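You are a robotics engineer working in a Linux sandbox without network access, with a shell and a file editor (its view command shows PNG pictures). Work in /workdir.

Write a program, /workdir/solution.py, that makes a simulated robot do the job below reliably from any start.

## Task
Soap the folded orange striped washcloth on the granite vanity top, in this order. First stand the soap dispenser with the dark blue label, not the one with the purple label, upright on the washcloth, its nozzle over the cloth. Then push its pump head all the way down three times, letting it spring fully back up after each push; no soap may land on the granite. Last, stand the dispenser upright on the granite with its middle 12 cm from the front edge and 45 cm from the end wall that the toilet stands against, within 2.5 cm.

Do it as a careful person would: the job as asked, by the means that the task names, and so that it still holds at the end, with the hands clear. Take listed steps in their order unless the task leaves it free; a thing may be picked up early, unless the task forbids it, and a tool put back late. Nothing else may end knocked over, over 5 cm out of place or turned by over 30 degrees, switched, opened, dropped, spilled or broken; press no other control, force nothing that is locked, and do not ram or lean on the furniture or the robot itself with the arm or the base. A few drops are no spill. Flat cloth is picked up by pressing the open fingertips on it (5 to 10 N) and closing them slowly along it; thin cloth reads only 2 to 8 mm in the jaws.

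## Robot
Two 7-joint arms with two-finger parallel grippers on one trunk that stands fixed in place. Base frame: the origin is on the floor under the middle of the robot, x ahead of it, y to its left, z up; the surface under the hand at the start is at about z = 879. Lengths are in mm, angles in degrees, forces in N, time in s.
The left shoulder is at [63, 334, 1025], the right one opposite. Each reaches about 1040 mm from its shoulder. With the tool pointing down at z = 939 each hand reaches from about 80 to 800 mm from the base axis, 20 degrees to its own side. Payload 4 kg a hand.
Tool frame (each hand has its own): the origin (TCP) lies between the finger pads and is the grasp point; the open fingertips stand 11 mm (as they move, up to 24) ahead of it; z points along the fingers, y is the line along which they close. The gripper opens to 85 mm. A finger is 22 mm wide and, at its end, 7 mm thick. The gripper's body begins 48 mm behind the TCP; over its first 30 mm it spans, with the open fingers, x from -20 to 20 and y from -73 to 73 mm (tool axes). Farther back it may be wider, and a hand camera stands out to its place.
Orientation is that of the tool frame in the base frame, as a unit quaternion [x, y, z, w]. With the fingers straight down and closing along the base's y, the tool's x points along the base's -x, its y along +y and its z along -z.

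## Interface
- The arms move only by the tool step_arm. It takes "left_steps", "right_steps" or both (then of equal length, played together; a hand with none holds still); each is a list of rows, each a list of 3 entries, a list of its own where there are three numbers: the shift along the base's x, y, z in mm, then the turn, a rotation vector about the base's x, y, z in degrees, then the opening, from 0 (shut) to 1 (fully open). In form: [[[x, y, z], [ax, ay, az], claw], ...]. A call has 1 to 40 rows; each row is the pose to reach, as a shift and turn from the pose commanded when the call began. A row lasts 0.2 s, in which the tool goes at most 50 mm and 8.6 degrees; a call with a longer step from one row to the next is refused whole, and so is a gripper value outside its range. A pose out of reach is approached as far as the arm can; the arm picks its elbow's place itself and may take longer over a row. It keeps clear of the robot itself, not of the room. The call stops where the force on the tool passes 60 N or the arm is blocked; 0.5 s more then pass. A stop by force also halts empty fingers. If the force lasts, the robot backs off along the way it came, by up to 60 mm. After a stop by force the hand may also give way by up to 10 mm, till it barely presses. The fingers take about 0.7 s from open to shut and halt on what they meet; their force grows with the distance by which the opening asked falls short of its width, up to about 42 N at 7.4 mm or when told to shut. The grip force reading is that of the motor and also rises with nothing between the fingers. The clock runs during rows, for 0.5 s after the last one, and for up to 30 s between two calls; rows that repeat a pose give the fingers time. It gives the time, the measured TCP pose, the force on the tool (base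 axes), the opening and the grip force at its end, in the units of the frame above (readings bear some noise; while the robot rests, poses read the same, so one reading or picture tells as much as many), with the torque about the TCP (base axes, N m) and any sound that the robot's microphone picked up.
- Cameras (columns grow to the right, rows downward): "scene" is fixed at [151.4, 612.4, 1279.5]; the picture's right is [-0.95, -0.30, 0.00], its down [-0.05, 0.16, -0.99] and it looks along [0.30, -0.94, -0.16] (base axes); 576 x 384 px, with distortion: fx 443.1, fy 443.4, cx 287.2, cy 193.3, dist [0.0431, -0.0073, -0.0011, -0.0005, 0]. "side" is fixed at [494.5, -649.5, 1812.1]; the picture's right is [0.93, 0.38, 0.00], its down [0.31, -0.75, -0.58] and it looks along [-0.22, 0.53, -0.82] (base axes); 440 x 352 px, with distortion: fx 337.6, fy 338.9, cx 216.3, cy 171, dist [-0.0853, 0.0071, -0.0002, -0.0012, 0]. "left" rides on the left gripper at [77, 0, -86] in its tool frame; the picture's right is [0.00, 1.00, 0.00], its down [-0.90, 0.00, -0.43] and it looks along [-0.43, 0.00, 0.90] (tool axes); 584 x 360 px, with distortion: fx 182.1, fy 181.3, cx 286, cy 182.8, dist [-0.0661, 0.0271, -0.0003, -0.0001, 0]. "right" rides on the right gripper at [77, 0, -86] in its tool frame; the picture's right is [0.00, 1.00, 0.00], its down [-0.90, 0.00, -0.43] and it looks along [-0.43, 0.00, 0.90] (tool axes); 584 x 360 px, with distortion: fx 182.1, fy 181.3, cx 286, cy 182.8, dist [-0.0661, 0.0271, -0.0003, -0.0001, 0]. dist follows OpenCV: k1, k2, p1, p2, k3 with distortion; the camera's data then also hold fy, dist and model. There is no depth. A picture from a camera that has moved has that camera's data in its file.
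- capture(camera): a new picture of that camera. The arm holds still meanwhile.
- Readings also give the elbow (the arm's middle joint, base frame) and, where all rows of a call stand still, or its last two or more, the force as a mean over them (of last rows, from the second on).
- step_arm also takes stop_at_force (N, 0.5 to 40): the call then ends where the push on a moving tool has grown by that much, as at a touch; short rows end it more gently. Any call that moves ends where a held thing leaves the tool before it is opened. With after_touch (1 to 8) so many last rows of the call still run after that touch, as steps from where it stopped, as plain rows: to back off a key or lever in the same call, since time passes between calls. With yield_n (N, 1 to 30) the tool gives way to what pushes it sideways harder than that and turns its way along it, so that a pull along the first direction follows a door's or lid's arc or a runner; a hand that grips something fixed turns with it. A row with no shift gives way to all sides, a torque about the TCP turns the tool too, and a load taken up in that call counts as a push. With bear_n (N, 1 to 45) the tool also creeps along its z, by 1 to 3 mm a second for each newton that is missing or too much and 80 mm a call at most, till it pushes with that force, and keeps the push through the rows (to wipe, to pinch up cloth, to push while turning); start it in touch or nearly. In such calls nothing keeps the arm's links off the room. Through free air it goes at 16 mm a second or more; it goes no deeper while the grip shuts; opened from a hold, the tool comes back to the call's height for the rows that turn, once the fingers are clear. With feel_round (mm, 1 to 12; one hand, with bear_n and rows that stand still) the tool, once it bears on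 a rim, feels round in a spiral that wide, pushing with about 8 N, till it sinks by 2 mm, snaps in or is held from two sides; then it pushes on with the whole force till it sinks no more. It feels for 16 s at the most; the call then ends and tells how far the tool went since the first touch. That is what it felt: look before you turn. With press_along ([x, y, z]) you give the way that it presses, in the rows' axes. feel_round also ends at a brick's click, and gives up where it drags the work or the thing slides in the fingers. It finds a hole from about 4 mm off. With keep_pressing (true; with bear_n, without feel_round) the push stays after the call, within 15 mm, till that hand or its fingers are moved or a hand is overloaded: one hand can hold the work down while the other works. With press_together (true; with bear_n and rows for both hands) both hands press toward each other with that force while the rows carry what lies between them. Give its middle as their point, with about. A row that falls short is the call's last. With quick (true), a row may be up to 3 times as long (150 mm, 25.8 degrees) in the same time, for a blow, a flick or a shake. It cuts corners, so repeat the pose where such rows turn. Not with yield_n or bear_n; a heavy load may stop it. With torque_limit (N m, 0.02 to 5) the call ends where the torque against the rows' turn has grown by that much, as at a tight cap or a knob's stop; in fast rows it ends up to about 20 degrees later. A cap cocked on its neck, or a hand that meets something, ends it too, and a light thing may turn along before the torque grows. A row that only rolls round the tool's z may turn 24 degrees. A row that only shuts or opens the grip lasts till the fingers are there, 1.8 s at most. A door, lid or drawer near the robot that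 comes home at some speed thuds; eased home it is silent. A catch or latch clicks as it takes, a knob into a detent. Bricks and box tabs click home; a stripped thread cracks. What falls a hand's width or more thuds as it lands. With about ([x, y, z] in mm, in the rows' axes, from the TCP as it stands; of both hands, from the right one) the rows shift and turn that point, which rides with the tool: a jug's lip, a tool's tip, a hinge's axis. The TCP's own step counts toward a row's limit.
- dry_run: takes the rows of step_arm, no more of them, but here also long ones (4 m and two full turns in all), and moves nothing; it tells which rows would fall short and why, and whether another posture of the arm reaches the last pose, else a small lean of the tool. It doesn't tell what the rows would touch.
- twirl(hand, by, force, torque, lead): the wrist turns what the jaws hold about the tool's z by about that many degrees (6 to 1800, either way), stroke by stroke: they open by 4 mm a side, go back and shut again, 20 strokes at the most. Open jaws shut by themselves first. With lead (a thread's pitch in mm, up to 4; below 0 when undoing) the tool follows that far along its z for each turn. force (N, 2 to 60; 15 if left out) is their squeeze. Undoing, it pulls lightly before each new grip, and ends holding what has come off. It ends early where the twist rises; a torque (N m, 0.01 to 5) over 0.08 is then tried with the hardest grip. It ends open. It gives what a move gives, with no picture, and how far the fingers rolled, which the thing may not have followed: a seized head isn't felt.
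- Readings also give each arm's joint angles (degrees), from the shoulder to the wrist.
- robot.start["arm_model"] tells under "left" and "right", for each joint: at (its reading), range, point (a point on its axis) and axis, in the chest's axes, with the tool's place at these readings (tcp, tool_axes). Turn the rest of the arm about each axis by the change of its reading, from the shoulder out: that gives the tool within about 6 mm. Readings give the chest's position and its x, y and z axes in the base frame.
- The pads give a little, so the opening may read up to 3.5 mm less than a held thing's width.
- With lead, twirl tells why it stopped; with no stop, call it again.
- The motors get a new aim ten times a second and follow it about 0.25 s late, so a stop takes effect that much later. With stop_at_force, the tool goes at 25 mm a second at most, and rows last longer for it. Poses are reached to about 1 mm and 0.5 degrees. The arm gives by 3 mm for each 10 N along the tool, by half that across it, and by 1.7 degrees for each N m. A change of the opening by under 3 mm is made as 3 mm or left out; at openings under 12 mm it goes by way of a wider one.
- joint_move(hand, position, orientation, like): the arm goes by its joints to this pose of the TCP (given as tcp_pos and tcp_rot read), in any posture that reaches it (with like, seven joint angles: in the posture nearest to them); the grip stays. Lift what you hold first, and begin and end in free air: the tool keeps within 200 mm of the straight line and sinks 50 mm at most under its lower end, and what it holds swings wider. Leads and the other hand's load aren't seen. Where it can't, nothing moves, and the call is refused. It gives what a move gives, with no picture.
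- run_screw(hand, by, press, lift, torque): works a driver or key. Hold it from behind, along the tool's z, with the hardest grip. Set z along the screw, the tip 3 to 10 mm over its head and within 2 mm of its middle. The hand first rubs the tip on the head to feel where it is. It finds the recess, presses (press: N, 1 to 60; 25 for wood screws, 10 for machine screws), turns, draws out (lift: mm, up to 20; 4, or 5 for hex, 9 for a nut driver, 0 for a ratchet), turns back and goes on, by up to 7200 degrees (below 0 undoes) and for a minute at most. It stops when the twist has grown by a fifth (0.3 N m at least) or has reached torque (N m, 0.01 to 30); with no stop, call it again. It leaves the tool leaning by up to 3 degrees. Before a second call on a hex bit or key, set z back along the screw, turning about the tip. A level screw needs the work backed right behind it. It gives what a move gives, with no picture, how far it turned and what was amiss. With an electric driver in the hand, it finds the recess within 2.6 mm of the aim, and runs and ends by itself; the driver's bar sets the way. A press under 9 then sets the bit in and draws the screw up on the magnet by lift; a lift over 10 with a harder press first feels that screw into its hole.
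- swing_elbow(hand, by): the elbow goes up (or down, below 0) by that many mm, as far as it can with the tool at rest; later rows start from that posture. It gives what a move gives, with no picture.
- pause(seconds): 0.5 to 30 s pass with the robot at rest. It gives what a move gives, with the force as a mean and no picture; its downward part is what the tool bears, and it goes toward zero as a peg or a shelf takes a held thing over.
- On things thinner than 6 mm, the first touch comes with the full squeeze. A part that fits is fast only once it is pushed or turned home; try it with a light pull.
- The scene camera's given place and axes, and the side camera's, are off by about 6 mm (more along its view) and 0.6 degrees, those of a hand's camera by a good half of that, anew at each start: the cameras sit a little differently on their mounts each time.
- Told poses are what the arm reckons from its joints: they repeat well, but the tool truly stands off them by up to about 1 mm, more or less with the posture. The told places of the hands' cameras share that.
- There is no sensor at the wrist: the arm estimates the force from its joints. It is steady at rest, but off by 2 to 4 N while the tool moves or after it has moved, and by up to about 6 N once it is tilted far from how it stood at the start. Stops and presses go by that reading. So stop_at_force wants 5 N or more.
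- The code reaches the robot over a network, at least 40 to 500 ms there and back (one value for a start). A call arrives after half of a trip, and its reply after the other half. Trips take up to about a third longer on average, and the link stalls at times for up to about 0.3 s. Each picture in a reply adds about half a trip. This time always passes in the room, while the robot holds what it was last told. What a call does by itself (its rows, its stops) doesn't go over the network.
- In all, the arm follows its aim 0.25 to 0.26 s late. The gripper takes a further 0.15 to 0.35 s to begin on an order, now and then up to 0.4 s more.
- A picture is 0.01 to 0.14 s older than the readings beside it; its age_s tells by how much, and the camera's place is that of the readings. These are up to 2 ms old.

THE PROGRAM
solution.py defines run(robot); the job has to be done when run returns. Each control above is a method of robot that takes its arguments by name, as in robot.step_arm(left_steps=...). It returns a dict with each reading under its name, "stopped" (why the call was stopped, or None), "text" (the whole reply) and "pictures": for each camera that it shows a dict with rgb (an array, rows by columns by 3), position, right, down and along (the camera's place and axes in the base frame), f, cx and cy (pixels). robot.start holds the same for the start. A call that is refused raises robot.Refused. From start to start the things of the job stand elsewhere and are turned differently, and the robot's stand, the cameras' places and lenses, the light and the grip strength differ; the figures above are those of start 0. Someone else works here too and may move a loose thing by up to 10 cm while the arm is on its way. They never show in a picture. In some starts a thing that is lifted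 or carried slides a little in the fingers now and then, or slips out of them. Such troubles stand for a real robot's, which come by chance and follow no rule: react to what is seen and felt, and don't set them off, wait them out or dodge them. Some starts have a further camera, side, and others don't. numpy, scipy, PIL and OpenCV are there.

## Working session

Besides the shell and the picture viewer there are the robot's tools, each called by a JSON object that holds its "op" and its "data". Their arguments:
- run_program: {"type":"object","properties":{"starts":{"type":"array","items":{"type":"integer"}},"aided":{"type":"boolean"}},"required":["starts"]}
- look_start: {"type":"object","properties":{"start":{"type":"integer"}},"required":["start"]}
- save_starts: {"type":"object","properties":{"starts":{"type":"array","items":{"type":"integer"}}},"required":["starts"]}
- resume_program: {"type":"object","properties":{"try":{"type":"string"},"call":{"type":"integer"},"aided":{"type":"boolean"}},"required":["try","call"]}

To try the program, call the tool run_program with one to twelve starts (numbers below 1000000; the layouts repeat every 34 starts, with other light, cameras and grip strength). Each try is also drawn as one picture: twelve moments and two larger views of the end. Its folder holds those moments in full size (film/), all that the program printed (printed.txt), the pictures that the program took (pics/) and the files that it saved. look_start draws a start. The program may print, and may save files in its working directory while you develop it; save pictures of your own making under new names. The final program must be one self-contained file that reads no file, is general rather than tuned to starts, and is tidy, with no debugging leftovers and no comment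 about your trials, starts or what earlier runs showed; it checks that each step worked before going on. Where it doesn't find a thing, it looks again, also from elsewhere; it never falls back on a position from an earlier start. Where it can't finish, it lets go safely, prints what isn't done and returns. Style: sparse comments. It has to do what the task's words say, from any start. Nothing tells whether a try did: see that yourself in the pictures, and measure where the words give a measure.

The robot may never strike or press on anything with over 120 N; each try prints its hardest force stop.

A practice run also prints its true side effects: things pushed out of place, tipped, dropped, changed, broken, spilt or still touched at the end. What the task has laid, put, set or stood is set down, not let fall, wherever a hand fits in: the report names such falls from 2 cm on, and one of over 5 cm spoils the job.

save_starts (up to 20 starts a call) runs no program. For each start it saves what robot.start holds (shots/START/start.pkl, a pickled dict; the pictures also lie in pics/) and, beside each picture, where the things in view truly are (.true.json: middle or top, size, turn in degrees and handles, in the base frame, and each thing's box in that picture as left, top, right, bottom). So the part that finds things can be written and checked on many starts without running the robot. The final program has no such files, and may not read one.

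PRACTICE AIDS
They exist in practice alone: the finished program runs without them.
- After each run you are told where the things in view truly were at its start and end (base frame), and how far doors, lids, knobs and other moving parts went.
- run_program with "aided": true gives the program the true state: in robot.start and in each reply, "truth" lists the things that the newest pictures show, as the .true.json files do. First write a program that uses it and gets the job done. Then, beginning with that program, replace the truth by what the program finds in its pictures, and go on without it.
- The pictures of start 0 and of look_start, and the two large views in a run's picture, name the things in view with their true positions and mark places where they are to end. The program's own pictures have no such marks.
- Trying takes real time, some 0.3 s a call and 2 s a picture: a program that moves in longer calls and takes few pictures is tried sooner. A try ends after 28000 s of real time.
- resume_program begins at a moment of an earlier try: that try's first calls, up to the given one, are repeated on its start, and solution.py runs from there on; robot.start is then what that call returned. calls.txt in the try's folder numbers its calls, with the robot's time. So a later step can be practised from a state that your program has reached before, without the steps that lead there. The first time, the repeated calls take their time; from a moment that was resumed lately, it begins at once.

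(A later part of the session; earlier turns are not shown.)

{"op": "run_program", "data": {"starts": [78,80,139,82,83,84], "aided": true}}

```text
start 78: the program ran to its end; ended at 160 s after 158 calls; force stops 0; side effects: none; picture: runs/018_start78/film.png
truly, at the start (base frame, mm): blue soap bottle middle [652.0, 115.0, 961.0], turned -145.0 degrees; orange washcloth middle [335.0, -123.0, 890.0], its own corners [[425.0, -21.0, 882.0], [409.0, -18.0, 887.0], [409.0, -15.0, 893.0], [426.0, -37.0, 897.0]], 27% lying open; blue soap pump middle [648.0, 121.0, 1072.0], slid to -0.0 (shut 0.0, open 13.0); vanity top top [390.0, -380.0, 879.0], turned 180.0 degrees; lilac soap pump middle [684.0, 29.0, 1044.0], slid to -0.0 (shut 0.0, open 13.0); tall plastic cup middle [615.0, -76.0, 963.0], turned -125.0 degrees; cold faucet handle middle [677.0, 212.0, 944.0], turned to 0.0 degrees (shut 0.0, open 75.0)
truly, at the end (base frame, mm): blue soap bottle middle [350.0, -353.0, 961.0], turned -154.0 degrees; orange washcloth middle [335.0, -123.0, 890.0], its own corners [[425.0, -21.0, 882.0], [409.0, -18.0, 887.0], [409.0, -15.0, 893.0], [426.0, -38.0, 897.0]], 27% lying open; blue soap pump middle [347.0, -346.0, 1072.0], slid to -0.0 (shut 0.0, open 13.0); vanity top top [390.0, -380.0, 879.0], turned 180.0 degrees; paper towel roll middle [534.0, -564.0, 1023.0], turned 180.0 degrees; paper towel stand middle [534.0, -564.0, 1040.0], turned -145.0 degrees
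truly, parts that move: blue soap pump slides from 0 (shut) to 13 (open) mm: -0 at the start, -0 to 13 on the way, -0 at the end; lilac soap pump slides from 0 (shut) to 13 (open) mm: -0 at the start, -0 to -0 on the way, -0 at the end; cold faucet handle turns from 0 (shut) to 75 (open) degrees: 0 at the start, 0 to 0 on the way, 0 at the end; bathroom spray trigger turns from 0 (shut) to 22 (open) degrees: -0 at the start, -0 to -0 on the way, -0 at the end; hot faucet handle turns from 0 (shut) to 75 (open) degrees: 0 at the start, 0 to 0 on the way, 0 at the end; sink drain lift rod slides from 0 (shut) to 24 (open) mm: -0 at the start, -0 to -0 on the way, -0 at the end; glass spray trigger turns from 0 (shut) to 22 (open) degrees: -0 at the start, -0 to -0 on the way, -0 at the end; wipes tub lid turns from 0 (shut) to 120 (open) degrees: -0 at the start, -0 to -0 on the way, -0 at the end
Done: the cloth is soaped and the dispenser stands at its place.
plans ['r67/35/68', 'r58/40/47'] r38/0 cpu 11 trust [1.0, 1.0] goal [1, -1, 1] end [0.0, -3.0] maxerr [2.1, 2.7, 3.0, 2.7] bottoms 3 at 28N max 52N still [0.7, 1.0] held [0.2, -40.1]

start 80: the program ran to its end; ended at 175 s after 166 calls; force stops 0; side effects: none; picture: runs/018_start80/film.png
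truly, at the start (base frame, mm): blue soap bottle middle [652.0, 165.0, 961.0], turned -145.0 degrees; orange washcloth middle [335.0, -73.0, 890.0], its own corners [[425.0, 29.0, 882.0], [409.0, 32.0, 887.0], [409.0, 35.0, 893.0], [426.0, 13.0, 897.0]], 27% lying open; blue soap pump middle [648.0, 171.0, 1072.0], slid to -0.0 (shut 0.0, open 13.0); vanity top top [390.0, -330.0, 879.0], turned 180.0 degrees; lilac soap pump middle [684.0, 79.0, 1044.0], slid to -0.0 (shut 0.0, open 13.0); mini hair clip jaw middle [465.0, 8.0, 884.0], turned to -0.0 degrees (shut 0.0, open 55.0); mini hair clip jaw middle [500.0, -40.0, 884.0], turned to -0.0 degrees (shut 0.0, open 55.0); tall plastic cup middle [615.0, -26.0, 963.0], turned -125.0 degrees
truly, at the end (base frame, mm): blue soap bottle middle [350.0, -302.0, 961.0], turned -160.0 degrees; orange washcloth middle [335.0, -73.0, 890.0], its own corners [[425.0, 29.0, 882.0], [409.0, 32.0, 887.0], [409.0, 35.0, 893.0], [426.0, 12.0, 897.0]], 27% lying open; blue soap pump middle [348.0, -294.0, 1072.0], slid to -0.0 (shut 0.0, open 13.0); vanity top top [390.0, -330.0, 879.0], turned 180.0 degrees; paper towel roll middle [534.0, -514.0, 1023.0], turned 180.0 degrees; paper towel stand middle [534.0, -514.0, 1040.0], turned -145.0 degrees; lilac soap pump middle [684.0, 79.0, 1044.0], slid to -0.0 (shut 0.0, open 13.0); mini hair clip jaw middle [465.0, 8.0, 884.0], turned to -0.0 degrees (shut 0.0, open 55.0); cold faucet handle middle [677.0, 262.0, 944.0], turned to 0.0 degrees (shut 0.0, open 75.0)
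truly, parts that move: blue soap pump slides from 0 (shut) to 13 (open) mm: -0 at the start, -0 to 13 on the way, -0 at the end; lilac soap pump slides from 0 (shut) to 13 (open) mm: -0 at the start, -0 to -0 on the way, -0 at the end; mini hair clip jaw turns from 0 (shut) to 55 (open) degrees: -0 at the start, -0 to -0 on the way, -0 at the end; mini hair clip jaw turns from 0 (shut) to 55 (open) degrees: -0 at the start, -0 to -0 on the way, -0 at the end; cold faucet handle turns from 0 (shut) to 75 (open) degrees: 0 at the start, 0 to 0 on the way, 0 at the end; bathroom spray trigger turns from 0 (shut) to 22 (open) degrees: -0 at the start, -0 to -0 on the way, -0 at the end; hot faucet handle turns from 0 (shut) to 75 (open) degrees: 0 at the start, 0 to 0 on the way, 0 at the end; sink drain lift rod slides from 0 (shut) to 24 (open) mm: -0 at the start, -0 to -0 on the way, -0 at the end
Done: the cloth is soaped and the dispenser stands at its place.
plans ['r60/35/44', 'r44/35/47'] r44/0 cpu 11 trust [1.0, 1.0] goal [-1, 0, 0] end [0.0, -2.0] maxerr [2.7, 1.8, 2.0, 1.8] bottoms 3 at 18N max 39N still [0.6, 1.0] held [0.3, -43.0]
t=53 slide [-0.0, -0.0, -6.0, -1.0, -1.0]

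start 139: the program ran to its end; ended at 202 s after 151 calls; force stops 0; side effects: none; picture: runs/018_start139/film.png
truly, at the start (base frame, mm): blue soap bottle middle [770.0, 251.0, 961.0], turned -100.0 degrees; orange washcloth middle [783.0, 44.0, 890.0], its own corners [[775.0, 179.0, 882.0], [762.0, 171.0, 887.0], [759.0, 173.0, 893.0], [787.0, 169.0, 897.0]], 27% lying open; blue soap pump middle [762.0, 252.0, 1072.0], slid to -0.0 (shut 0.0, open 13.0); vanity top top [1004.0, -99.0, 879.0], turned -135.0 degrees
truly, at the end (base frame, mm): blue soap bottle middle [956.0, -108.0, 961.0], turned -125.0 degrees; orange washcloth middle [783.0, 44.0, 890.0], its own corners [[775.0, 179.0, 882.0], [761.0, 171.0, 887.0], [760.0, 172.0, 893.0], [787.0, 168.0, 897.0]], 27% lying open; blue soap pump middle [949.0, -104.0, 1072.0], slid to -0.0 (shut 0.0, open 13.0); vanity top top [1004.0, -99.0, 879.0], turned -135.0 degrees; lilac soap pump middle [923.0, 398.0, 1044.0], slid to -0.0 (shut 0.0, open 13.0); cold faucet handle middle [789.0, 523.0, 944.0], turned to 0.0 degrees (shut 0.0, open 75.0); tall plastic cup middle [948.0, 275.0, 963.0], turned -80.0 degrees; paper towel roll middle [1236.0, -127.0, 1023.0], turned -135.0 degrees; sink drain lift rod middle [766.0, 590.0, 951.0], slid to -0.0 (shut 0.0, open 24.0); lilac soap bottle middle [931.0, 399.0, 947.0], turned -85.0 degrees; hot faucet handle middle [698.0, 613.0, 944.0], turned to 0.0 degrees (shut 0.0, open 75.0); paper towel stand middle [1236.0, -127.0, 1040.0], turned -100.0 degrees
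truly, parts that move: blue soap pump slides from 0 (shut) to 13 (open) mm: -0 at the start, -0 to 13 on the way, -0 at the end; bathroom spray trigger turns from 0 (shut) to 22 (open) degrees: -0 at the start, -0 to -0 on the way, -0 at the end; hot faucet handle turns from 0 (shut) to 75 (open) degrees: 0 at the start, 0 to 0 on the way, 0 at the end; glass spray trigger turns from 0 (shut) to 22 (open) degrees: -0 at the start, -0 to -0 on the way, -0 at the end; wipes tub lid turns from 0 (shut) to 120 (open) degrees: -0 at the start, -0 to -0 on the way, -0 at the end; cold faucet handle turns from 0 (shut) to 75 (open) degrees: 0 at the start, 0 to 0 on the way, 0 at the end; sink drain lift rod slides from 0 (shut) to 24 (open) mm: -0 at the start, -0 to -0 on the way, -0 at the end; lilac soap pump slides from 0 (shut) to 13 (open) mm: -0 at the start, -0 to -0 on the way, -0 at the end
Done: the cloth is soaped and the dispenser stands at its place.
plans ['r40/80/28', 'r28/80/14'] l-22/40 cpu 10 trust [1.0, 1.0] goal [3, -4, 0] end [1.0, -2.0] maxerr [3.9, 3.0, 3.0, 3.5] bottoms 3 at 26N max 29N still [1.0, 1.0] held [1.5, -2.9]
t=134 moved blue soap bottle [-5.0, 2.0, 5.0] yaw -111.0>-111.0 tilt 0

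start 82: the program ran to its end; ended at 174 s after 162 calls; force stops 0; side effects: none; picture: runs/018_start82/film.png
truly, at the start (base frame, mm): blue soap bottle middle [702.0, 115.0, 961.0], turned -145.0 degrees; orange washcloth middle [385.0, -123.0, 890.0], its own corners [[475.0, -21.0, 882.0], [459.0, -18.0, 887.0], [459.0, -15.0, 893.0], [476.0, -37.0, 897.0]], 27% lying open; blue soap pump middle [698.0, 121.0, 1072.0], slid to -0.0 (shut 0.0, open 13.0); vanity top top [440.0, -380.0, 879.0], turned 180.0 degrees; lilac soap pump middle [734.0, 29.0, 1044.0], slid to -0.0 (shut 0.0, open 13.0)
truly, at the end (base frame, mm): blue soap bottle middle [400.0, -351.0, 961.0], turned -161.0 degrees; orange washcloth middle [385.0, -123.0, 890.0], its own corners [[475.0, -21.0, 882.0], [459.0, -18.0, 887.0], [459.0, -15.0, 893.0], [476.0, -38.0, 897.0]], 27% lying open; blue soap pump middle [397.0, -343.0, 1072.0], slid to -0.0 (shut 0.0, open 13.0); vanity top top [440.0, -380.0, 879.0], turned 180.0 degrees; paper towel roll middle [584.0, -564.0, 1023.0], turned 180.0 degrees; paper towel stand middle [584.0, -564.0, 1040.0], turned -145.0 degrees; lilac soap pump middle [734.0, 29.0, 1044.0], slid to -0.0 (shut 0.0, open 13.0); cold faucet handle middle [727.0, 212.0, 944.0], turned to 0.0 degrees (shut 0.0, open 75.0)
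truly, parts that move: blue soap pump slides from 0 (shut) to 13 (open) mm: -0 at the start, -0 to 13 on the way, -0 at the end; lilac soap pump slides from 0 (shut) to 13 (open) mm: -0 at the start, -0 to -0 on the way, -0 at the end; bathroom spray trigger turns from 0 (shut) to 22 (open) degrees: -0 at the start, -0 to -0 on the way, -0 at the end; hot faucet handle turns from 0 (shut) to 75 (open) degrees: 0 at the start, 0 to 0 on the way, 0 at the end; cold faucet handle turns from 0 (shut) to 75 (open) degrees: 0 at the start, 0 to 0 on the way, 0 at the end; wipes tub lid turns from 0 (shut) to 120 (open) degrees: -0 at the start, -0 to -0 on the way, -0 at the end; sink drain lift rod slides from 0 (shut) to 24 (open) mm: -0 at the start, -0 to -0 on the way, -0 at the end; glass spray trigger turns from 0 (shut) to 22 (open) degrees: -0 at the start, -0 to -0 on the way, -0 at the end
Done: the cloth is soaped and the dispenser stands at its place.
plans ['r65/40/63', 'r53/40/36'] r33/0 cpu 11 trust [1.0, 1.0] goal [0, 0, 0] end [0.0, -1.0] maxerr [2.5, 3.4, 3.0, 3.3] bottoms 3 at 18N max 38N still [1.0, 1.0] held [0.4, -39.6]
t=67 slide [-1.0, -1.0, -6.0, 3.0, -1.0]

start 83: the program ran to its end; ended at 232 s after 167 calls; force stops 0; side effects: none; picture: runs/018_start83/film.png
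truly, at the start (base frame, mm): blue soap bottle middle [652.0, 165.0, 961.0], turned -145.0 degrees; orange washcloth middle [335.0, -73.0, 890.0], its own corners [[425.0, 29.0, 882.0], [409.0, 32.0, 887.0], [409.0, 35.0, 893.0], [426.0, 13.0, 897.0]], 27% lying open; blue soap pump middle [648.0, 171.0, 1072.0], slid to -0.0 (shut 0.0, open 13.0); vanity top top [390.0, -330.0, 879.0], turned 180.0 degrees; lilac soap pump middle [684.0, 79.0, 1044.0], slid to -0.0 (shut 0.0, open 13.0); mini hair clip jaw middle [465.0, 8.0, 884.0], turned to -0.0 degrees (shut 0.0, open 55.0); mini hair clip jaw middle [500.0, -40.0, 884.0], turned to -0.0 degrees (shut 0.0, open 55.0); tall plastic cup middle [615.0, -26.0, 963.0], turned -125.0 degrees
truly, at the end (base frame, mm): blue soap bottle middle [351.0, -301.0, 961.0], turned -148.0 degrees; orange washcloth middle [335.0, -73.0, 890.0], its own corners [[425.0, 29.0, 882.0], [409.0, 32.0, 887.0], [409.0, 35.0, 893.0], [426.0, 12.0, 897.0]], 27% lying open; blue soap pump middle [347.0, -294.0, 1072.0], slid to -0.0 (shut 0.0, open 13.0); vanity top top [390.0, -330.0, 879.0], turned 180.0 degrees; paper towel roll middle [534.0, -514.0, 1023.0], turned 180.0 degrees; paper towel stand middle [534.0, -514.0, 1040.0], turned -145.0 degrees; bathroom outlet test button middle [306.0, -743.0, 1146.0], slid to -0.0 (shut 0.0, open 3.0); bathroom outlet reset button middle [289.0, -743.0, 1146.0], slid to -0.0 (shut 0.0, open 3.0); lilac soap pump middle [684.0, 79.0, 1044.0], slid to -0.0 (shut 0.0, open 13.0); mini hair clip jaw middle [465.0, 8.0, 884.0], turned to -0.0 degrees (shut 0.0, open 55.0); cold faucet handle middle [677.0, 262.0, 944.0], turned to 0.0 degrees (shut 0.0, open 75.0)
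truly, parts that move: blue soap pump slides from 0 (shut) to 13 (open) mm: -0 at the start, -0 to 13 on the way, -0 at the end; lilac soap pump slides from 0 (shut) to 13 (open) mm: -0 at the start, -0 to -0 on the way, -0 at the end; mini hair clip jaw turns from 0 (shut) to 55 (open) degrees: -0 at the start, -0 to -0 on the way, -0 at the end; mini hair clip jaw turns from 0 (shut) to 55 (open) degrees: -0 at the start, -0 to -0 on the way, -0 at the end; cold faucet handle turns from 0 (shut) to 75 (open) degrees: 0 at the start, 0 to 0 on the way, 0 at the end; bathroom spray trigger turns from 0 (shut) to 22 (open) degrees: -0 at the start, -0 to -0 on the way, -0 at the end; hot faucet handle turns from 0 (shut) to 75 (open) degrees: 0 at the start, 0 to 0 on the way, 0 at the end; sink drain lift rod slides from 0 (shut) to 24 (open) mm: -0 at the start, -0 to -0 on the way, -0 at the end
Done: the cloth is soaped and the dispenser stands at its place.
plans ['r70/35/63', 'r43/40/47'] r43/0 cpu 11 trust [1.0, 0.99] goal [1, 0, 0] end [1.0, -1.0] maxerr [1.9, 1.8, 1.0, 4.7] bottoms 3 at 24N max 51N still [0.7, 1.0] held [0.2, -43.0]

start 84: the program ran to its end; ended at 175 s after 163 calls; force stops 0; side effects: none; picture: runs/018_start84/film.png
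truly, at the start (base frame, mm): blue soap bottle middle [702.0, 115.0, 961.0], turned -145.0 degrees; orange washcloth middle [385.0, -123.0, 890.0], its own corners [[475.0, -21.0, 882.0], [459.0, -18.0, 887.0], [459.0, -15.0, 893.0], [476.0, -37.0, 897.0]], 27% lying open; blue soap pump middle [698.0, 121.0, 1072.0], slid to -0.0 (shut 0.0, open 13.0); vanity top top [440.0, -380.0, 879.0], turned 180.0 degrees; lilac soap pump middle [734.0, 29.0, 1044.0], slid to -0.0 (shut 0.0, open 13.0)
truly, at the end (base frame, mm): blue soap bottle middle [401.0, -350.0, 961.0], turned -164.0 degrees; orange washcloth middle [385.0, -123.0, 890.0], its own corners [[475.0, -21.0, 882.0], [459.0, -18.0, 887.0], [459.0, -15.0, 893.0], [476.0, -38.0, 897.0]], 27% lying open; blue soap pump middle [399.0, -342.0, 1072.0], slid to -0.0 (shut 0.0, open 13.0); vanity top top [440.0, -380.0, 879.0], turned 180.0 degrees; paper towel roll middle [584.0, -564.0, 1023.0], turned 180.0 degrees; paper towel stand middle [584.0, -564.0, 1040.0], turned -145.0 degrees; lilac soap pump middle [734.0, 29.0, 1044.0], slid to -0.0 (shut 0.0, open 13.0); cold faucet handle middle [727.0, 212.0, 944.0], turned to 0.0 degrees (shut 0.0, open 75.0)
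truly, parts that move: blue soap pump slides from 0 (shut) to 13 (open) mm: -0 at the start, -0 to 13 on the way, -0 at the end; lilac soap pump slides from 0 (shut) to 13 (open) mm: -0 at the start, -0 to -0 on the way, -0 at the end; bathroom spray trigger turns from 0 (shut) to 22 (open) degrees: -0 at the start, -0 to -0 on the way, -0 at the end; hot faucet handle turns from 0 (shut) to 75 (open) degrees: 0 at the start, 0 to 0 on the way, 0 at the end; cold faucet handle turns from 0 (shut) to 75 (open) degrees: 0 at the start, 0 to 0 on the way, 0 at the end; wipes tub lid turns from 0 (shut) to 120 (open) degrees: -0 at the start, -0 to -0 on the way, -0 at the end; sink drain lift rod slides from 0 (shut) to 24 (open) mm: -0 at the start, -0 to -0 on the way, -0 at the end; glass spray trigger turns from 0 (shut) to 22 (open) degrees: -0 at the start, -0 to -0 on the way, -0 at the end
Done: the cloth is soaped and the dispenser stands at its place.
plans ['r65/35/63', 'r53/40/36'] r33/0 cpu 11 trust [1.0, 1.0] goal [1, -1, 0] end [1.0, 0.0] maxerr [2.6, 1.6, 3.0, 2.7] bottoms 3 at 23N max 51N still [0.8, 1.0] held [0.2, -43.0]
```

```bash
cd /workdir && cat build.sh && wc -l src/*.py dev/hooks.py && cat src/p0_head.py src/p1_view.py src/p2_counter.py
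```

```text
#!/bin/sh
# dev: with hooks; final: without
cd /workdir
if [ "$1" = final ]; then cat src/p*.py | grep -v '^ *note(' > solution.py; else cat src/p*.py dev/hooks.py > solution.py; fi
python3 -m py_compile solution.py && wc -l solution.py
   74 src/p0_head.py
  150 src/p1_view.py
   92 src/p2_counter.py
  130 src/p3_things.py
   93 src/p4_arms.py
  101 src/p5_plan.py
  334 src/p6_job.py
  105 dev/hooks.py
 1079 total
"""Soap the washcloth: stand the blue dispenser on it, pump three times, stand it at its place.

Lengths are in mm, angles in degrees, forces in N. A heading is an angle about the base's z.
"""
import itertools
from dataclasses import dataclass

import cv2
import numpy as np
from scipy import ndimage, optimize, spatial
from scipy.spatial.transform import Rotation

UP = np.array([0.0, 0.0, 1.0])
HANDS = ("left", "right")

# What the task asks.
PUSHES = 3
GOAL_FROM_EDGE, GOAL_FROM_WALL = 120, 450

# Sizes of the things; the dispenser's heights count from its foot.
TOP_GUESS, TOP_DEPTH, EDGE_ROUNDING, SPLASH_THICKNESS = 879.0, 500, 4, 22
CLOTH_SIDE, CLOTH_HEIGHT, CLOTH_GIVE = 185, 18, 9
SOAP_HEIGHT, LABEL_HEIGHT, COLLAR_HEIGHT, HEAD_HEIGHT, OTHER_HEAD_HEIGHT = 22, 85, 155, 198, 170
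BODY_LONG, BODY_SHORT, HEAD_RADIUS, NOZZLE_REACH, PUMP_STROKE = 40, 25, 14, 48, 13

# How the hands work; heights count from the top.
LOOK_HEIGHT, TRAVEL_HEIGHT, CARRY_HEIGHT, CARRY_STAGE = 360, 280, 44, 40
GRASP_OPENING, STANDOFF, PUSH_STEP, PUSH_FORCE = 50, 90, 7, 44


class Trouble(Exception):
    """A step could not be done or did not check out."""


def heading(angle):
    a = np.radians(angle)
    return np.stack([np.cos(a), np.sin(a), np.zeros_like(a)], -1)


def bearing(vector):
    return np.degrees(np.arctan2(vector[1], vector[0]))


def level_distance(first, second):
    return np.linalg.norm((first - second)[..., :2], axis=-1)


def wrap(angle):
    return (angle + 180) % 360 - 180


def tool_axes(azimuth, tilt):
    """Fingers leaning by tilt towards azimuth, closing level, the camera on the upper side."""
    along = heading(azimuth) * np.sin(np.radians(tilt)) - UP * np.cos(np.radians(tilt))
    closing = heading(azimuth - 90)
    return np.column_stack([np.cross(closing, along), closing, along])


def gripper_boxes(opening):
    """The gripper as boxes (low corner, high corner) in its tool frame."""
    gap = opening / 2
    ahead = 13 * (1 - (opening / 85) ** 2)
    boxes = [((-38, -45, -310), (38, 45, -90)), ((-20, -45, -90), (20, 45, -48))]
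    finger = [((-11, gap, ahead - 27), (11, gap + 9, ahead + 11)),
              ((-18, gap, -60), (18, gap + 31, ahead - 25)),
              ((-18, 30, -95), (18, 63 + gap / 4, -50))]
    for low, high in finger:
        boxes += [(low, high), ((low[0], -high[1], low[2]), (high[0], -low[1], high[2]))]
    return np.array(boxes, float)


def grid(origin, across, along, first, second):
    return origin + np.asarray(first)[:, None, None] * across + np.asarray(second)[None, :, None] * along


class View:
    """One picture of a hand camera, with the camera's place and what the gripper hides."""

    def __init__(self, picture, hand, tcp, axes, opening):
        self.hand = hand
        self.rgb = np.asarray(picture["rgb"], np.float32)
        self.grey = self.rgb.mean(2)
        self.focal = np.array([picture["f"], picture.get("fy", picture["f"])])
        self.centre = np.array([picture["cx"], picture["cy"]])
        self.dist = np.array(picture.get("dist", np.zeros(5)), float)
        self.told = np.array(picture["position"], float), np.array([picture[k] for k in ("right", "down", "along")])
        self.position, self.axes = self.told
        hidden = np.zeros(self.grey.shape, np.uint8)
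        for box in gripper_boxes(opening)[1:]:
            corners = np.array(list(itertools.product(*box.T))) @ axes.T + tcp
            local = (corners - self.position) @ self.axes.T
            pixels = local[:, :2] / np.maximum(local[:, 2:], 5) * self.focal + self.centre
            cv2.fillConvexPoly(hidden, cv2.convexHull(pixels.astype(np.int32)), 1)
        self.open = 1 - cv2.dilate(hidden, np.ones((19, 19), np.uint8)).astype(np.float32)

    def correct(self, error, granite, trust):
        """Apply the mount's error, and rate each pixel's colour against the granite's."""
        self.position, self.axes = self.mounted(error)
        self.trust = trust
        red, green, blue = np.moveaxis(self.rgb / granite.astype(np.float32), 2, 0)
        total = red + green + blue + 0.15
        self.lit = self.open * (self.rgb.min(2) < 246)
        self.pale = np.minimum(np.minimum(red, green), blue)
        self.dark = np.clip((0.6 - self.pale) / 0.15, 0, 1)
        self.blue = np.clip(((blue - np.maximum(red, green)) / total - 0.04) / 0.08, 0, 1) * self.lit
        warm = (red - blue - abs(2 * green - red - blue) / 2) / total
        self.orange = np.clip((warm - 0.02) / 0.025, 0, 1) * (red > 0.7) * self.lit

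    def mounted(self, error):
        """The camera's place and axes, given its mount's error (shift, then turn, in its own axes)."""
        position, axes = self.told
        return position + error[:3] @ axes, Rotation.from_rotvec(error[3:], degrees=True).as_matrix() @ axes

    def project(self, points):
        local = (np.asarray(points, float) - self.position) @ self.axes.T
        depth = np.maximum(local[..., 2], 1e-3)
        x, y = np.clip(local[..., 0] / depth, -3, 3), np.clip(local[..., 1] / depth, -3, 3)
        k1, k2, p1, p2, k3 = self.dist
        r2 = x * x + y * y
        radial = np.where(r2 < 4.5, 1 + r2 * (k1 + r2 * (k2 + r2 * k3)), 3)
        bent = np.stack([x * radial + 2 * p1 * x * y + p2 * (r2 + 2 * x * x),
                         y * radial + 2 * p2 * x * y + p1 * (r2 + 2 * y * y)], -1)
        return (bent * self.focal + self.centre).astype(np.float32)

    def sample(self, points, *images):
        """What the images hold where a 2-D array of points appears; zero outside the picture."""
        pixels = self.project(points)
        return [cv2.remap(image, pixels, None, cv2.INTER_LINEAR) for image in images]


def blur(image, sigma):
    return cv2.GaussianBlur(image, (0, 0), sigma)


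def speckle(view, points, step):
    """The granite's pattern as the view shows it on a grid of points, and where it shows any."""
    grey, shown = view.sample(points, view.grey, view.open)
    shown = (shown > 0.99).astype(np.float32)
    fine, coarse = (blur(grey * shown, s / step) / (blur(shown, s / step) + 1e-3) for s in (2.5, 9))
    return (fine - coarse) / (coarse + 20) * shown, shown


def agreement(first, second, sigma):
    """Local correlation of two patterns; blank areas count as none."""
    return blur(first * second, sigma) / np.sqrt((blur(first ** 2, sigma) + 5e-5) * (blur(second ** 2, sigma) + 5e-5))


def match_patches(first, second, size=32, reach=9):
    """Rows, columns and shifts of the patches of one pattern that are found again in the other."""
    (a, a_shown), (b, b_shown) = first, second
    whole = cv2.erode(a_shown * b_shown, np.ones((size + 8, size + 8), np.uint8))
    half, found = size // 2, []
    margin = half + reach
    for i, j in itertools.product(range(margin, a.shape[0] - margin, 24), range(margin, a.shape[1] - margin, 24)):
        patch = a[i - half:i + half, j - half:j + half]
        if not whole[i, j] or np.median(abs(patch)) < 0.002:
            continue
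        score = cv2.matchTemplate(b[i - margin:i + margin, j - margin:j + margin], patch, cv2.TM_CCOEFF_NORMED)
        k, m = np.unravel_index(score.argmax(), score.shape)
        if score[k, m] < 0.65 or not (0 < k < 2 * reach and 0 < m < 2 * reach):
            continue
        lines = np.array([score[k - 1:k + 2, m], score[k, m - 1:m + 2]])
        bend = 2 * lines[:, 1] - lines[:, 0] - lines[:, 2]
        if bend.min() > 0.02:
            found.append([i, j, *(np.array([k, m]) - reach + (lines[:, 2] - lines[:, 0]) / (2 * bend))])
    return np.reshape(found, (-1, 4))


def work_plane(height, step):
    return grid(UP * height, heading(0), heading(90), np.arange(100, 1400, step), np.arange(-900, 800, step))


def calibrate(views, top):
    """The mount errors of both cameras and the top's height that make the views agree on the granite."""
    step = 2.5
    plane = work_plane(top, step)
    origin = plane[0, 0]
    patterns = [speckle(view, plane, step) for view in views]
    pairs = []
    for i, j in itertools.combinations(range(len(views)), 2):
        found = match_patches(patterns[i], patterns[j])
        rays = []
        for view, cells in ((views[i], found[:, :2]), (views[j], found[:, :2] + found[:, 2:])):
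            rays.append((origin + np.pad(cells * step, ((0, 0), (0, 1))) - view.position) @ view.axes.T)
        pairs.append((i, j, *rays))
    if sum(len(pair[2]) for pair in pairs) < 20:
        return None

    def misfit(x):
        poses = [view.mounted(x[:6] if view.hand == "left" else x[6:12]) for view in views]

        def land(k, rays):
            position, axes = poses[k]
            world = rays @ axes
            return position[:2] + world[:, :2] * (x[12] - position[2]) / world[:, 2:]

        gaps = np.concatenate([land(i, a) - land(j, b) for i, j, a, b in pairs])
        gaps /= (1 + (gaps ** 2).sum(1, keepdims=True) / 2) ** 0.45
        return np.concatenate([gaps.ravel() * 10 / np.sqrt(len(gaps)), x[:12] / np.tile([3, 3, 3, 0.4, 0.4, 0.4], 2), [(x[12] - top) / 5]])

    x = optimize.least_squares(misfit, np.append(np.zeros(12), top)).x
    return {"left": x[:6], "right": x[6:12]}, x[12]


def granite_seen(views, points, step):
    """For each view, how well its pattern at these points is borne out by a view from another place."""
    patterns = [speckle(view, points, step)[0] for view in views]
    seen = np.zeros((len(views), *points.shape[:2]), np.float32)
    for i, j in itertools.combinations(range(len(views)), 2):
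        if np.linalg.norm(views[i].position - views[j].position) > 100:
            seen[[i, j]] = np.maximum(seen[[i, j]], agreement(patterns[i], patterns[j], 8 / step))
    return seen


def exposures(views, top):
    """For each hand's camera: the granite's mean colour, and the share of it that is not burnt out."""
    plane = work_plane(top, 4)
    pixels = {hand: [np.full((20, 3), 190.0)] for hand in HANDS}
    for view, seen in zip(views, granite_seen(views, plane, 4)):
        rgb, = view.sample(plane, view.rgb)
        pixels[view.hand].append(rgb[ndimage.minimum_filter(seen, 7) > 0.5])
    pixels = {hand: np.concatenate(found) for hand, found in pixels.items()}
    return {hand: (rgb[rgb.max(1) < 250].mean(0), (rgb.min(1) < 246).mean()) for hand, rgb in pixels.items()}


@dataclass
class Counter:
    """The vanity top: a point of its front edge and the heading from there to the mirror."""
    origin: np.ndarray
    angle: float

    @property
    def inward(self):
        return heading(self.angle)

    @property
    def leftward(self):
        return heading(self.angle + 90)

    def point(self, inward, leftward, height=0):
        return self.origin + inward * self.inward + leftward * self.leftward + height * UP

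    def measure(self, points):
        return (points - self.origin) @ np.column_stack([self.inward, self.leftward, UP])

    def plane(self, height, step):
        return grid(self.point(0, 0, height), self.inward, self.leftward,
                    np.arange(0, TOP_DEPTH, step), np.arange(-1000, 1000, step))


def guess_front(views, top):
    """The longest straight step from dark to light that has granite behind it."""
    step = 4
    plane = work_plane(top, step)
    slope, count = 0, 0
    for view in views:
        grey, shown = view.sample(plane, view.grey, view.open)
        shown = ndimage.minimum_filter(shown, 9) > 0.99
        slope = slope + np.clip(np.gradient(blur(np.log(grey + 20), 1.5)), -0.08, 0.08) * shown
        count = count + shown
    slope = np.moveaxis(slope / np.maximum(count, 2), 0, -1)
    granite = blur((granite_seen(views, plane, step).max(0) > 0.7).astype(np.float32), 3)
    cells = np.argwhere(np.linalg.norm(slope, axis=2) > 0.02)
    slope, points = slope[tuple(cells.T)], plane[tuple(cells.T)]
    best = (0, 0, 0)
    for angle in np.arange(-75, 75.5, 0.5):
        normal = heading(angle)
        behind = ndimage.map_coordinates(granite, (cells + normal[:2] * 45 / step).T, order=0)
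        votes = np.bincount(((points @ normal + 1000) / step).astype(int), slope @ normal[:2] * behind)
        votes = ndimage.uniform_filter1d(votes, 3)
        best = max(best, (votes.max(), angle, (votes.argmax() + 0.5) * step - 1000))
    return Counter(heading(best[1]) * best[2] + UP * top, best[1]) if best[0] > 2 else None


def refine_front(views, counter):
    """Fit the front edge in the views from above it; from farther out the slab's face shows too."""
    across, along = np.arange(-35.0, 36), np.arange(-1200.0, 1200, 4)
    strip = grid(counter.origin, counter.inward, counter.leftward, across, along)
    found = []
    for view in views:
        grey, shown = view.sample(strip, view.grey, view.open)
        rise = ndimage.gaussian_filter1d(np.log(grey + 20).reshape(len(across), -1, 10).mean(2), 2, axis=0, order=1)
        inward, leftward, height = counter.measure(view.position)
        for k in np.flatnonzero((shown.reshape(len(across), -1, 10).min((0, 2)) > 0.99) & (rise.max(0) > 0.02)):
            place = along[10 * k + 5]
            doubt = 1 + np.hypot(place - leftward, height) / 300 + max(0, -inward) / 25
            found.append([place, across[rise[:, k].argmax()], doubt])
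    if len(found) < 10:
        return None
    place, offset, doubt = np.transpose(found)
    line = optimize.least_squares(lambda x: (x[0] + x[1] * place / 1000 - offset) / doubt,
                                  [np.median(offset), 0], loss="cauchy").x
    return Counter(counter.point(line[0] - EDGE_ROUNDING, 0), counter.angle - np.degrees(line[1] / 1000))


def find_end_wall(views, counter, start):
    """The end wall's place along the edge, to the right of start, from the granite splash that lines it.

    The top's pattern ends at the splash, and the face's pattern agrees between views in its upright plane.
    """
    places, depths = start - np.arange(0, 1100, 4), np.arange(20, TOP_DEPTH - 60, 3)
    seen = granite_seen(views, grid(counter.origin, counter.leftward, counter.inward, places, depths), 4)
    ends = np.convolve((seen.max(0) > 0.7).mean(1), np.repeat([-1 / 20, 1 / 20], 20), "same")
    positions = [view.position for view in views]
    apart = spatial.distance.cdist(positions, positions) > 100
    scores = np.zeros(len(places))
    for k in np.flatnonzero(ends > 0.25):
        face = grid(counter.point(0, places[k]), UP, counter.inward, np.arange(16, 90, 3), depths)
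        patterns = np.array([np.tanh(speckle(view, face, 3)[0] / 0.04) for view in views])
        columns = (patterns * np.tensordot(apart, patterns, 1)).sum(0).mean(0)
        scores[k] = np.percentile(ndimage.uniform_filter1d(columns, 15), 35)
    note("wall", scores.max(), ends[scores.argmax()], places[scores.argmax()])
    if scores.max() < 0.25:
        return None
    peak = (scores > 0.75 * scores.max()) & (abs(places - places[scores.argmax()]) < 30)
    return places[peak].mean() - SPLASH_THICKNESS
```

```bash
cd /workdir && cat src/p3_things.py src/p4_arms.py
```

```text
def pooled(views, points, rating, validity):
    """The mean of a colour rating at these points over the views that show them, and their number."""
    total, count = 0, 0
    for view in views:
        value, shown = view.sample(points, getattr(view, rating), getattr(view, validity))
        total, count = total + value * shown * view.trust, count + shown * view.trust
    return total / np.maximum(count, 1e-3), count


def find_cloth(views, counter, last_seen=None):
    """The middle of the cloth's upper face: that of the square which best fits what looks orange."""
    step = 4
    plane = counter.plane(CLOTH_HEIGHT, step)
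    orange, count = pooled(views, plane, "orange", "lit")
    evidence = ndimage.grey_closing((np.minimum(orange, 0.6) / 0.3 - 1) * np.minimum(count / 0.7, 1), 5)
    blobs, number = ndimage.label(ndimage.binary_opening(evidence > 0.3, iterations=2))
    if not number:
        return None
    largest = blobs == np.bincount(blobs[blobs > 0]).argmax()
    cv2.fillConvexPoly(evidence, cv2.convexHull(cv2.findNonZero(largest.astype(np.uint8))), 1)
    cells = np.moveaxis(np.mgrid[-160:161:step, -160:161:step], 0, -1)
    score = 0
    for angle in range(0, 90, 5):
        outside = abs(cells @ heading(np.array([angle, angle + 90]))[:, :2].T).max(2) - CLOTH_SIDE / 2
        kernel = np.tanh(-outside / 6) * (outside < 25) / (outside < 0).sum()
        score = np.maximum(score, cv2.filter2D(evidence, -1, kernel, borderType=cv2.BORDER_CONSTANT))
    note("cloth", score.max())
    if score.max() < 0.65:
        return None
    if last_seen is not None and score[level_distance(plane, last_seen) < 6].max(initial=-1) > score.max() - 0.25:
        return last_seen
    return plane[score > score.max() - 0.05].mean(0)


def find_soap(views, counter):
    """Places on the top where dark blue soap may stand, likeliest first; the other soap is teal."""
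    plane = counter.plane(CLOTH_HEIGHT / 2 + SOAP_HEIGHT, 4)
    blue, count = pooled(views, plane, "blue", "open")
    score = blur(blue * count / (count + 0.3), 4)
    peaks = (score == ndimage.maximum_filter(score, 21)) & (score > max(0.12, score.max() / 2))
    note("soap", *np.sort(score[peaks]))
    return plane[peaks][np.argsort(-score[peaks])[:3]] - UP * (CLOTH_HEIGHT / 2 + SOAP_HEIGHT)


def contrast(view, inner, outer):
    """Up to 1: how much paler each row of inner points looks than the outer points beside them."""
    (bright,), (dark,) = view.sample(inner, view.pale), view.sample(outer, view.pale)
    step = np.minimum(np.tanh((bright - dark) / 0.1), np.clip((bright - 0.6) / 0.25, 0, 1))
    return (step * (dark > 0)).mean(1).clip(0)


def fit_head(views, counter, guess, reach, rise):
    """The best fit and its score for a pump head's round white top, within reach and rise of the guess."""
    rim = heading(np.arange(0, 360, 15.0))
    centre = guess
    for step in (2, 0.5):
        sideways, upward = np.arange(-reach, reach + step, step), np.arange(-rise, rise + step, step)
        places = centre + np.reshape(np.meshgrid(sideways, sideways, upward), (3, -1)).T
        scores = np.concatenate([
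            sum(view.trust ** 2 * contrast(view, part + rim * (HEAD_RADIUS - 2.5), part + rim * (HEAD_RADIUS + 2.5)) ** 3
                for view in views)
            for part in np.array_split(places[:, None], len(places) // 20000 + 1)])
        scores *= (1 - 0.004 * abs(places[:, 2] - guess[2])) * (counter.measure(places)[:, 0] < TOP_DEPTH)
        near = (scores >= scores.max() * 0.95) & (np.linalg.norm(places - places[scores.argmax()], axis=1) < 6)
        centre, reach, rise = places[near].mean(0), 3, min(rise, 3)
    note("head", scores.max(), *centre)
    return centre, scores.max()


def find_nozzle(views, head, expected=None):
    """The nozzle's heading: a pale bar that stands out from the head, on the side of the label."""
    angles = np.arange(0, 360, 2.0)
    out, side = heading(angles)[:, None], heading(angles + 90)[:, None]
    bar = head - UP + out * np.arange(19, 43, 3)[:, None]
    band = head - UP * (HEAD_HEIGHT - LABEL_HEIGHT) + out * (BODY_SHORT - 2) + side * np.arange(-18, 19, 6)[:, None]
    scores = 0 if expected is None else 0.25 * np.exp(-(wrap(angles - expected) / 20) ** 2)
    for view in views:
        flanks = [contrast(view, bar + sign * side * 1.5, bar + sign * side * 7.5) for sign in (-1, 1)]
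        label = view.sample(band, view.blue)[0].mean(1) * (out[:, 0] @ (view.position - head) > 0)
        scores = scores + view.trust ** 2 * np.minimum(*flanks) ** 2 + 0.1 * label
    scores = ndimage.gaussian_filter1d(scores, 1, mode="wrap")
    note("nozzle", angles[scores.argmax()], scores.max(), scores[abs(wrap(angles - angles[scores.argmax()])) > 30].max())
    return angles[scores.argmax()]


@dataclass
class Dispenser:
    """A standing dispenser: the middle of its head's top and its nozzle's heading."""
    head: np.ndarray
    nozzle: float

    def at(self, height):
        return self.head - UP * (HEAD_HEIGHT - height)

    def nozzle_points(self):
        return self.head + [heading(self.nozzle) * out - UP * down for out, down in ((20, 2), (30, 2), (40, 2), (46, 8))]


def find_dispenser(views, counter, cloth, expected):
    """The blue dispenser, if it is seen standing: its head has to show above its soap."""
    fits = [(None, 0)]
    for foot in find_soap(views, counter):
        off_cloth = level_distance(foot, cloth) / CLOTH_SIDE
        guess = foot + UP * (HEAD_HEIGHT + CLOTH_HEIGHT * (off_cloth < 0.55))
        fits.append(fit_head(views, counter, guess, 40, 20 if 0.35 < off_cloth < 0.85 else 6))
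    head, score = max(fits, key=lambda fit: fit[1])
    return Dispenser(head, find_nozzle(views, head, expected and expected.nozzle)) if score > 0.4 else None


def find_obstacles(views, counter, dispenser):
    """Points of what stands round the dispenser: whatever is dark in all views, and the other dispenser."""
    found = [counter.plane(height, 30)[-1] + counter.inward * 35 for height in range(20, 400, 30)]
    standing = True
    for height in range(40, 181, 20):
        plane = counter.plane(height, 8)
        dark, count = pooled(views, plane, "dark", "open")
        here = ndimage.binary_opening((dark > 0.8) & (count > 1.2), np.ones((2, 2))) & standing
        standing = ndimage.binary_dilation(here, iterations=2)
        found.append(plane[here & (level_distance(plane, dispenser.head) > BODY_LONG + 15)])
    beside = dispenser.head * [1, 1, 0] + UP * (counter.origin[2] + OTHER_HEAD_HEIGHT)
    head, score = fit_head(views, counter, beside, 200, 0)
    if score > 0.2 * len(views) and level_distance(head, dispenser.head) > 2 * BODY_SHORT:
        other = Dispenser(head, find_nozzle(views, head))
        ring = heading(np.arange(0, 360, 30.0))
        body = Rotation.from_euler("z", other.nozzle, degrees=True).apply(ring * [BODY_SHORT, BODY_LONG, 0])
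        found += [other.nozzle_points() + 4 * UP, head + ring * HEAD_RADIUS, head - 40 * UP + ring * HEAD_RADIUS,
                  head - 80 * UP + body, head - 120 * UP + body]
    return np.concatenate(found)


class Arms:
    """The robot's controls and its latest readings."""

    def __init__(self, robot):
        self.robot = robot
        self.now = dict(robot.start)
        self.asked = {hand: min(self.opening(hand), 85) for hand in HANDS}
        chest, axes = np.array(self.now["chest position"]), np.array(self.now["chest axes"])
        model = self.now["arm_model"]
        self.shoulder = {hand: chest + model[hand]["point"][1] @ axes for hand in HANDS}
        joints = np.array([*model["left"]["point"][1::2], model["left"]["tcp"]])
        self.upper_arm, self.forearm, self.hand_length = np.linalg.norm(np.diff(joints, axis=0), axis=1)

    def position(self, hand):
        return np.array(self.now[hand + "_tcp_pos"], float)

    def axes(self, hand):
        return Rotation.from_quat(self.now[hand + "_tcp_rot"]).as_matrix()

    def opening(self, hand):
        return self.now[hand + "_opening"]

    def push(self, hand):
        return self.now[hand + "_force"][2]

    def holds(self, hand):
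        return self.asked[hand] == 0 and self.opening(hand) > 6

    def view(self, hand, picture=None):
        picture = picture or self.robot.capture(camera=hand)["pictures"][hand]
        return View(picture, hand, self.position(hand), self.axes(hand), self.opening(hand))

    def strain(self, hand, position, axes):
        """How awkward a pose is with the elbow up: 0 when easy, over 1 when out of reach."""
        span = position - self.hand_length * axes[:, 2] - self.shoulder[hand]
        length, longest = np.linalg.norm(span), self.upper_arm + self.forearm
        inner = (self.upper_arm ** 2 + length ** 2 - self.forearm ** 2) / (2 * self.upper_arm * length)
        lean = np.arccos(span[2] / length) - np.arccos(min(inner, 1))
        forearm = span - self.upper_arm * (heading(bearing(span)) * np.sin(lean) + UP * np.cos(lean))
        bend = np.degrees(np.arccos(np.clip(forearm @ axes[:, 2] / self.forearm, -1, 1)))
        return max(0, (length - longest + 70) / 55, (330 - length) / 65, (-np.degrees(lean) - 10) / 30, (bend - 95) / 17)

    def rows(self, hand, shifts, turns):
        return {hand + "_steps": [[list(map(float, shift)), list(map(float, turn)), self.asked[hand] / 85]
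                                  for shift, turn in zip(shifts, turns)]}

    def change(self, hand, position, axes):
        turn = Rotation.from_matrix(axes @ self.axes(hand).T).as_rotvec(degrees=True)
        return position - self.position(hand), turn

    def reaches(self, hand, poses):
        shifts, turns = zip(*(self.change(hand, *pose) for pose in poses))
        return "would fall short" not in self.robot.dry_run(**self.rows(hand, shifts, turns))["text"]

    def play(self, hand, shifts, turns=None, **options):
        """Run rows, which count from the pose last commanded; tells why they were stopped, if so."""
        turns = np.zeros_like(shifts) if turns is None else turns
        self.now.update(self.robot.step_arm(**self.rows(hand, shifts, turns), **options))
        return self.now["stopped"]

    def move(self, hand, position, axes=None, pace=45):
        """Go straight through free air, easing in and out; pace is the longest row."""
        shift, turn = self.change(hand, position, self.axes(hand) if axes is None else axes)
        count = int(min(40, 1 + 1.5 * max(np.linalg.norm(shift) / pace, np.linalg.norm(turn) / 8 * 45 / max(pace, 25))))
        share = np.arange(1, count + 1)[:, None] / count
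        share = share ** 2 * (3 - 2 * share)
        stopped = self.play(hand, share * shift, share * turn)
        if stopped or np.linalg.norm(self.position(hand) - position) > 8:
            raise Trouble(f"the {hand} hand did not get where it was sent ({stopped or 'out of reach'})")

    def pause(self, seconds):
        self.now.update(self.robot.pause(seconds=seconds))

    def set_opening(self, hand, opening):
        if opening != self.asked[hand]:
            self.asked[hand] = opening
            self.play(hand, np.zeros((1, 3)))

    def turn_over(self, hand, height):
        """Bring the hand before its shoulder with the camera on top, where the wrist has room to turn."""
        for ahead in (390, 340, 440):
            position = self.shoulder[hand] * [1, 0.85, 0] + [ahead, 0, height]
            orientation = Rotation.from_matrix(tool_axes(-8 * np.sign(position[1]), 30)).as_quat()
            try:
                self.now.update(self.robot.joint_move(hand=hand, position=position.tolist(),
                                                      orientation=orientation.tolist(), like=[0, 0, 0, 70, 0, 80, 0]))
            except self.robot.Refused:
                continue
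            if np.linalg.norm(self.position(hand) - position) < 10:
                return
        raise Trouble(f"the {hand} hand could not be turned over")
```

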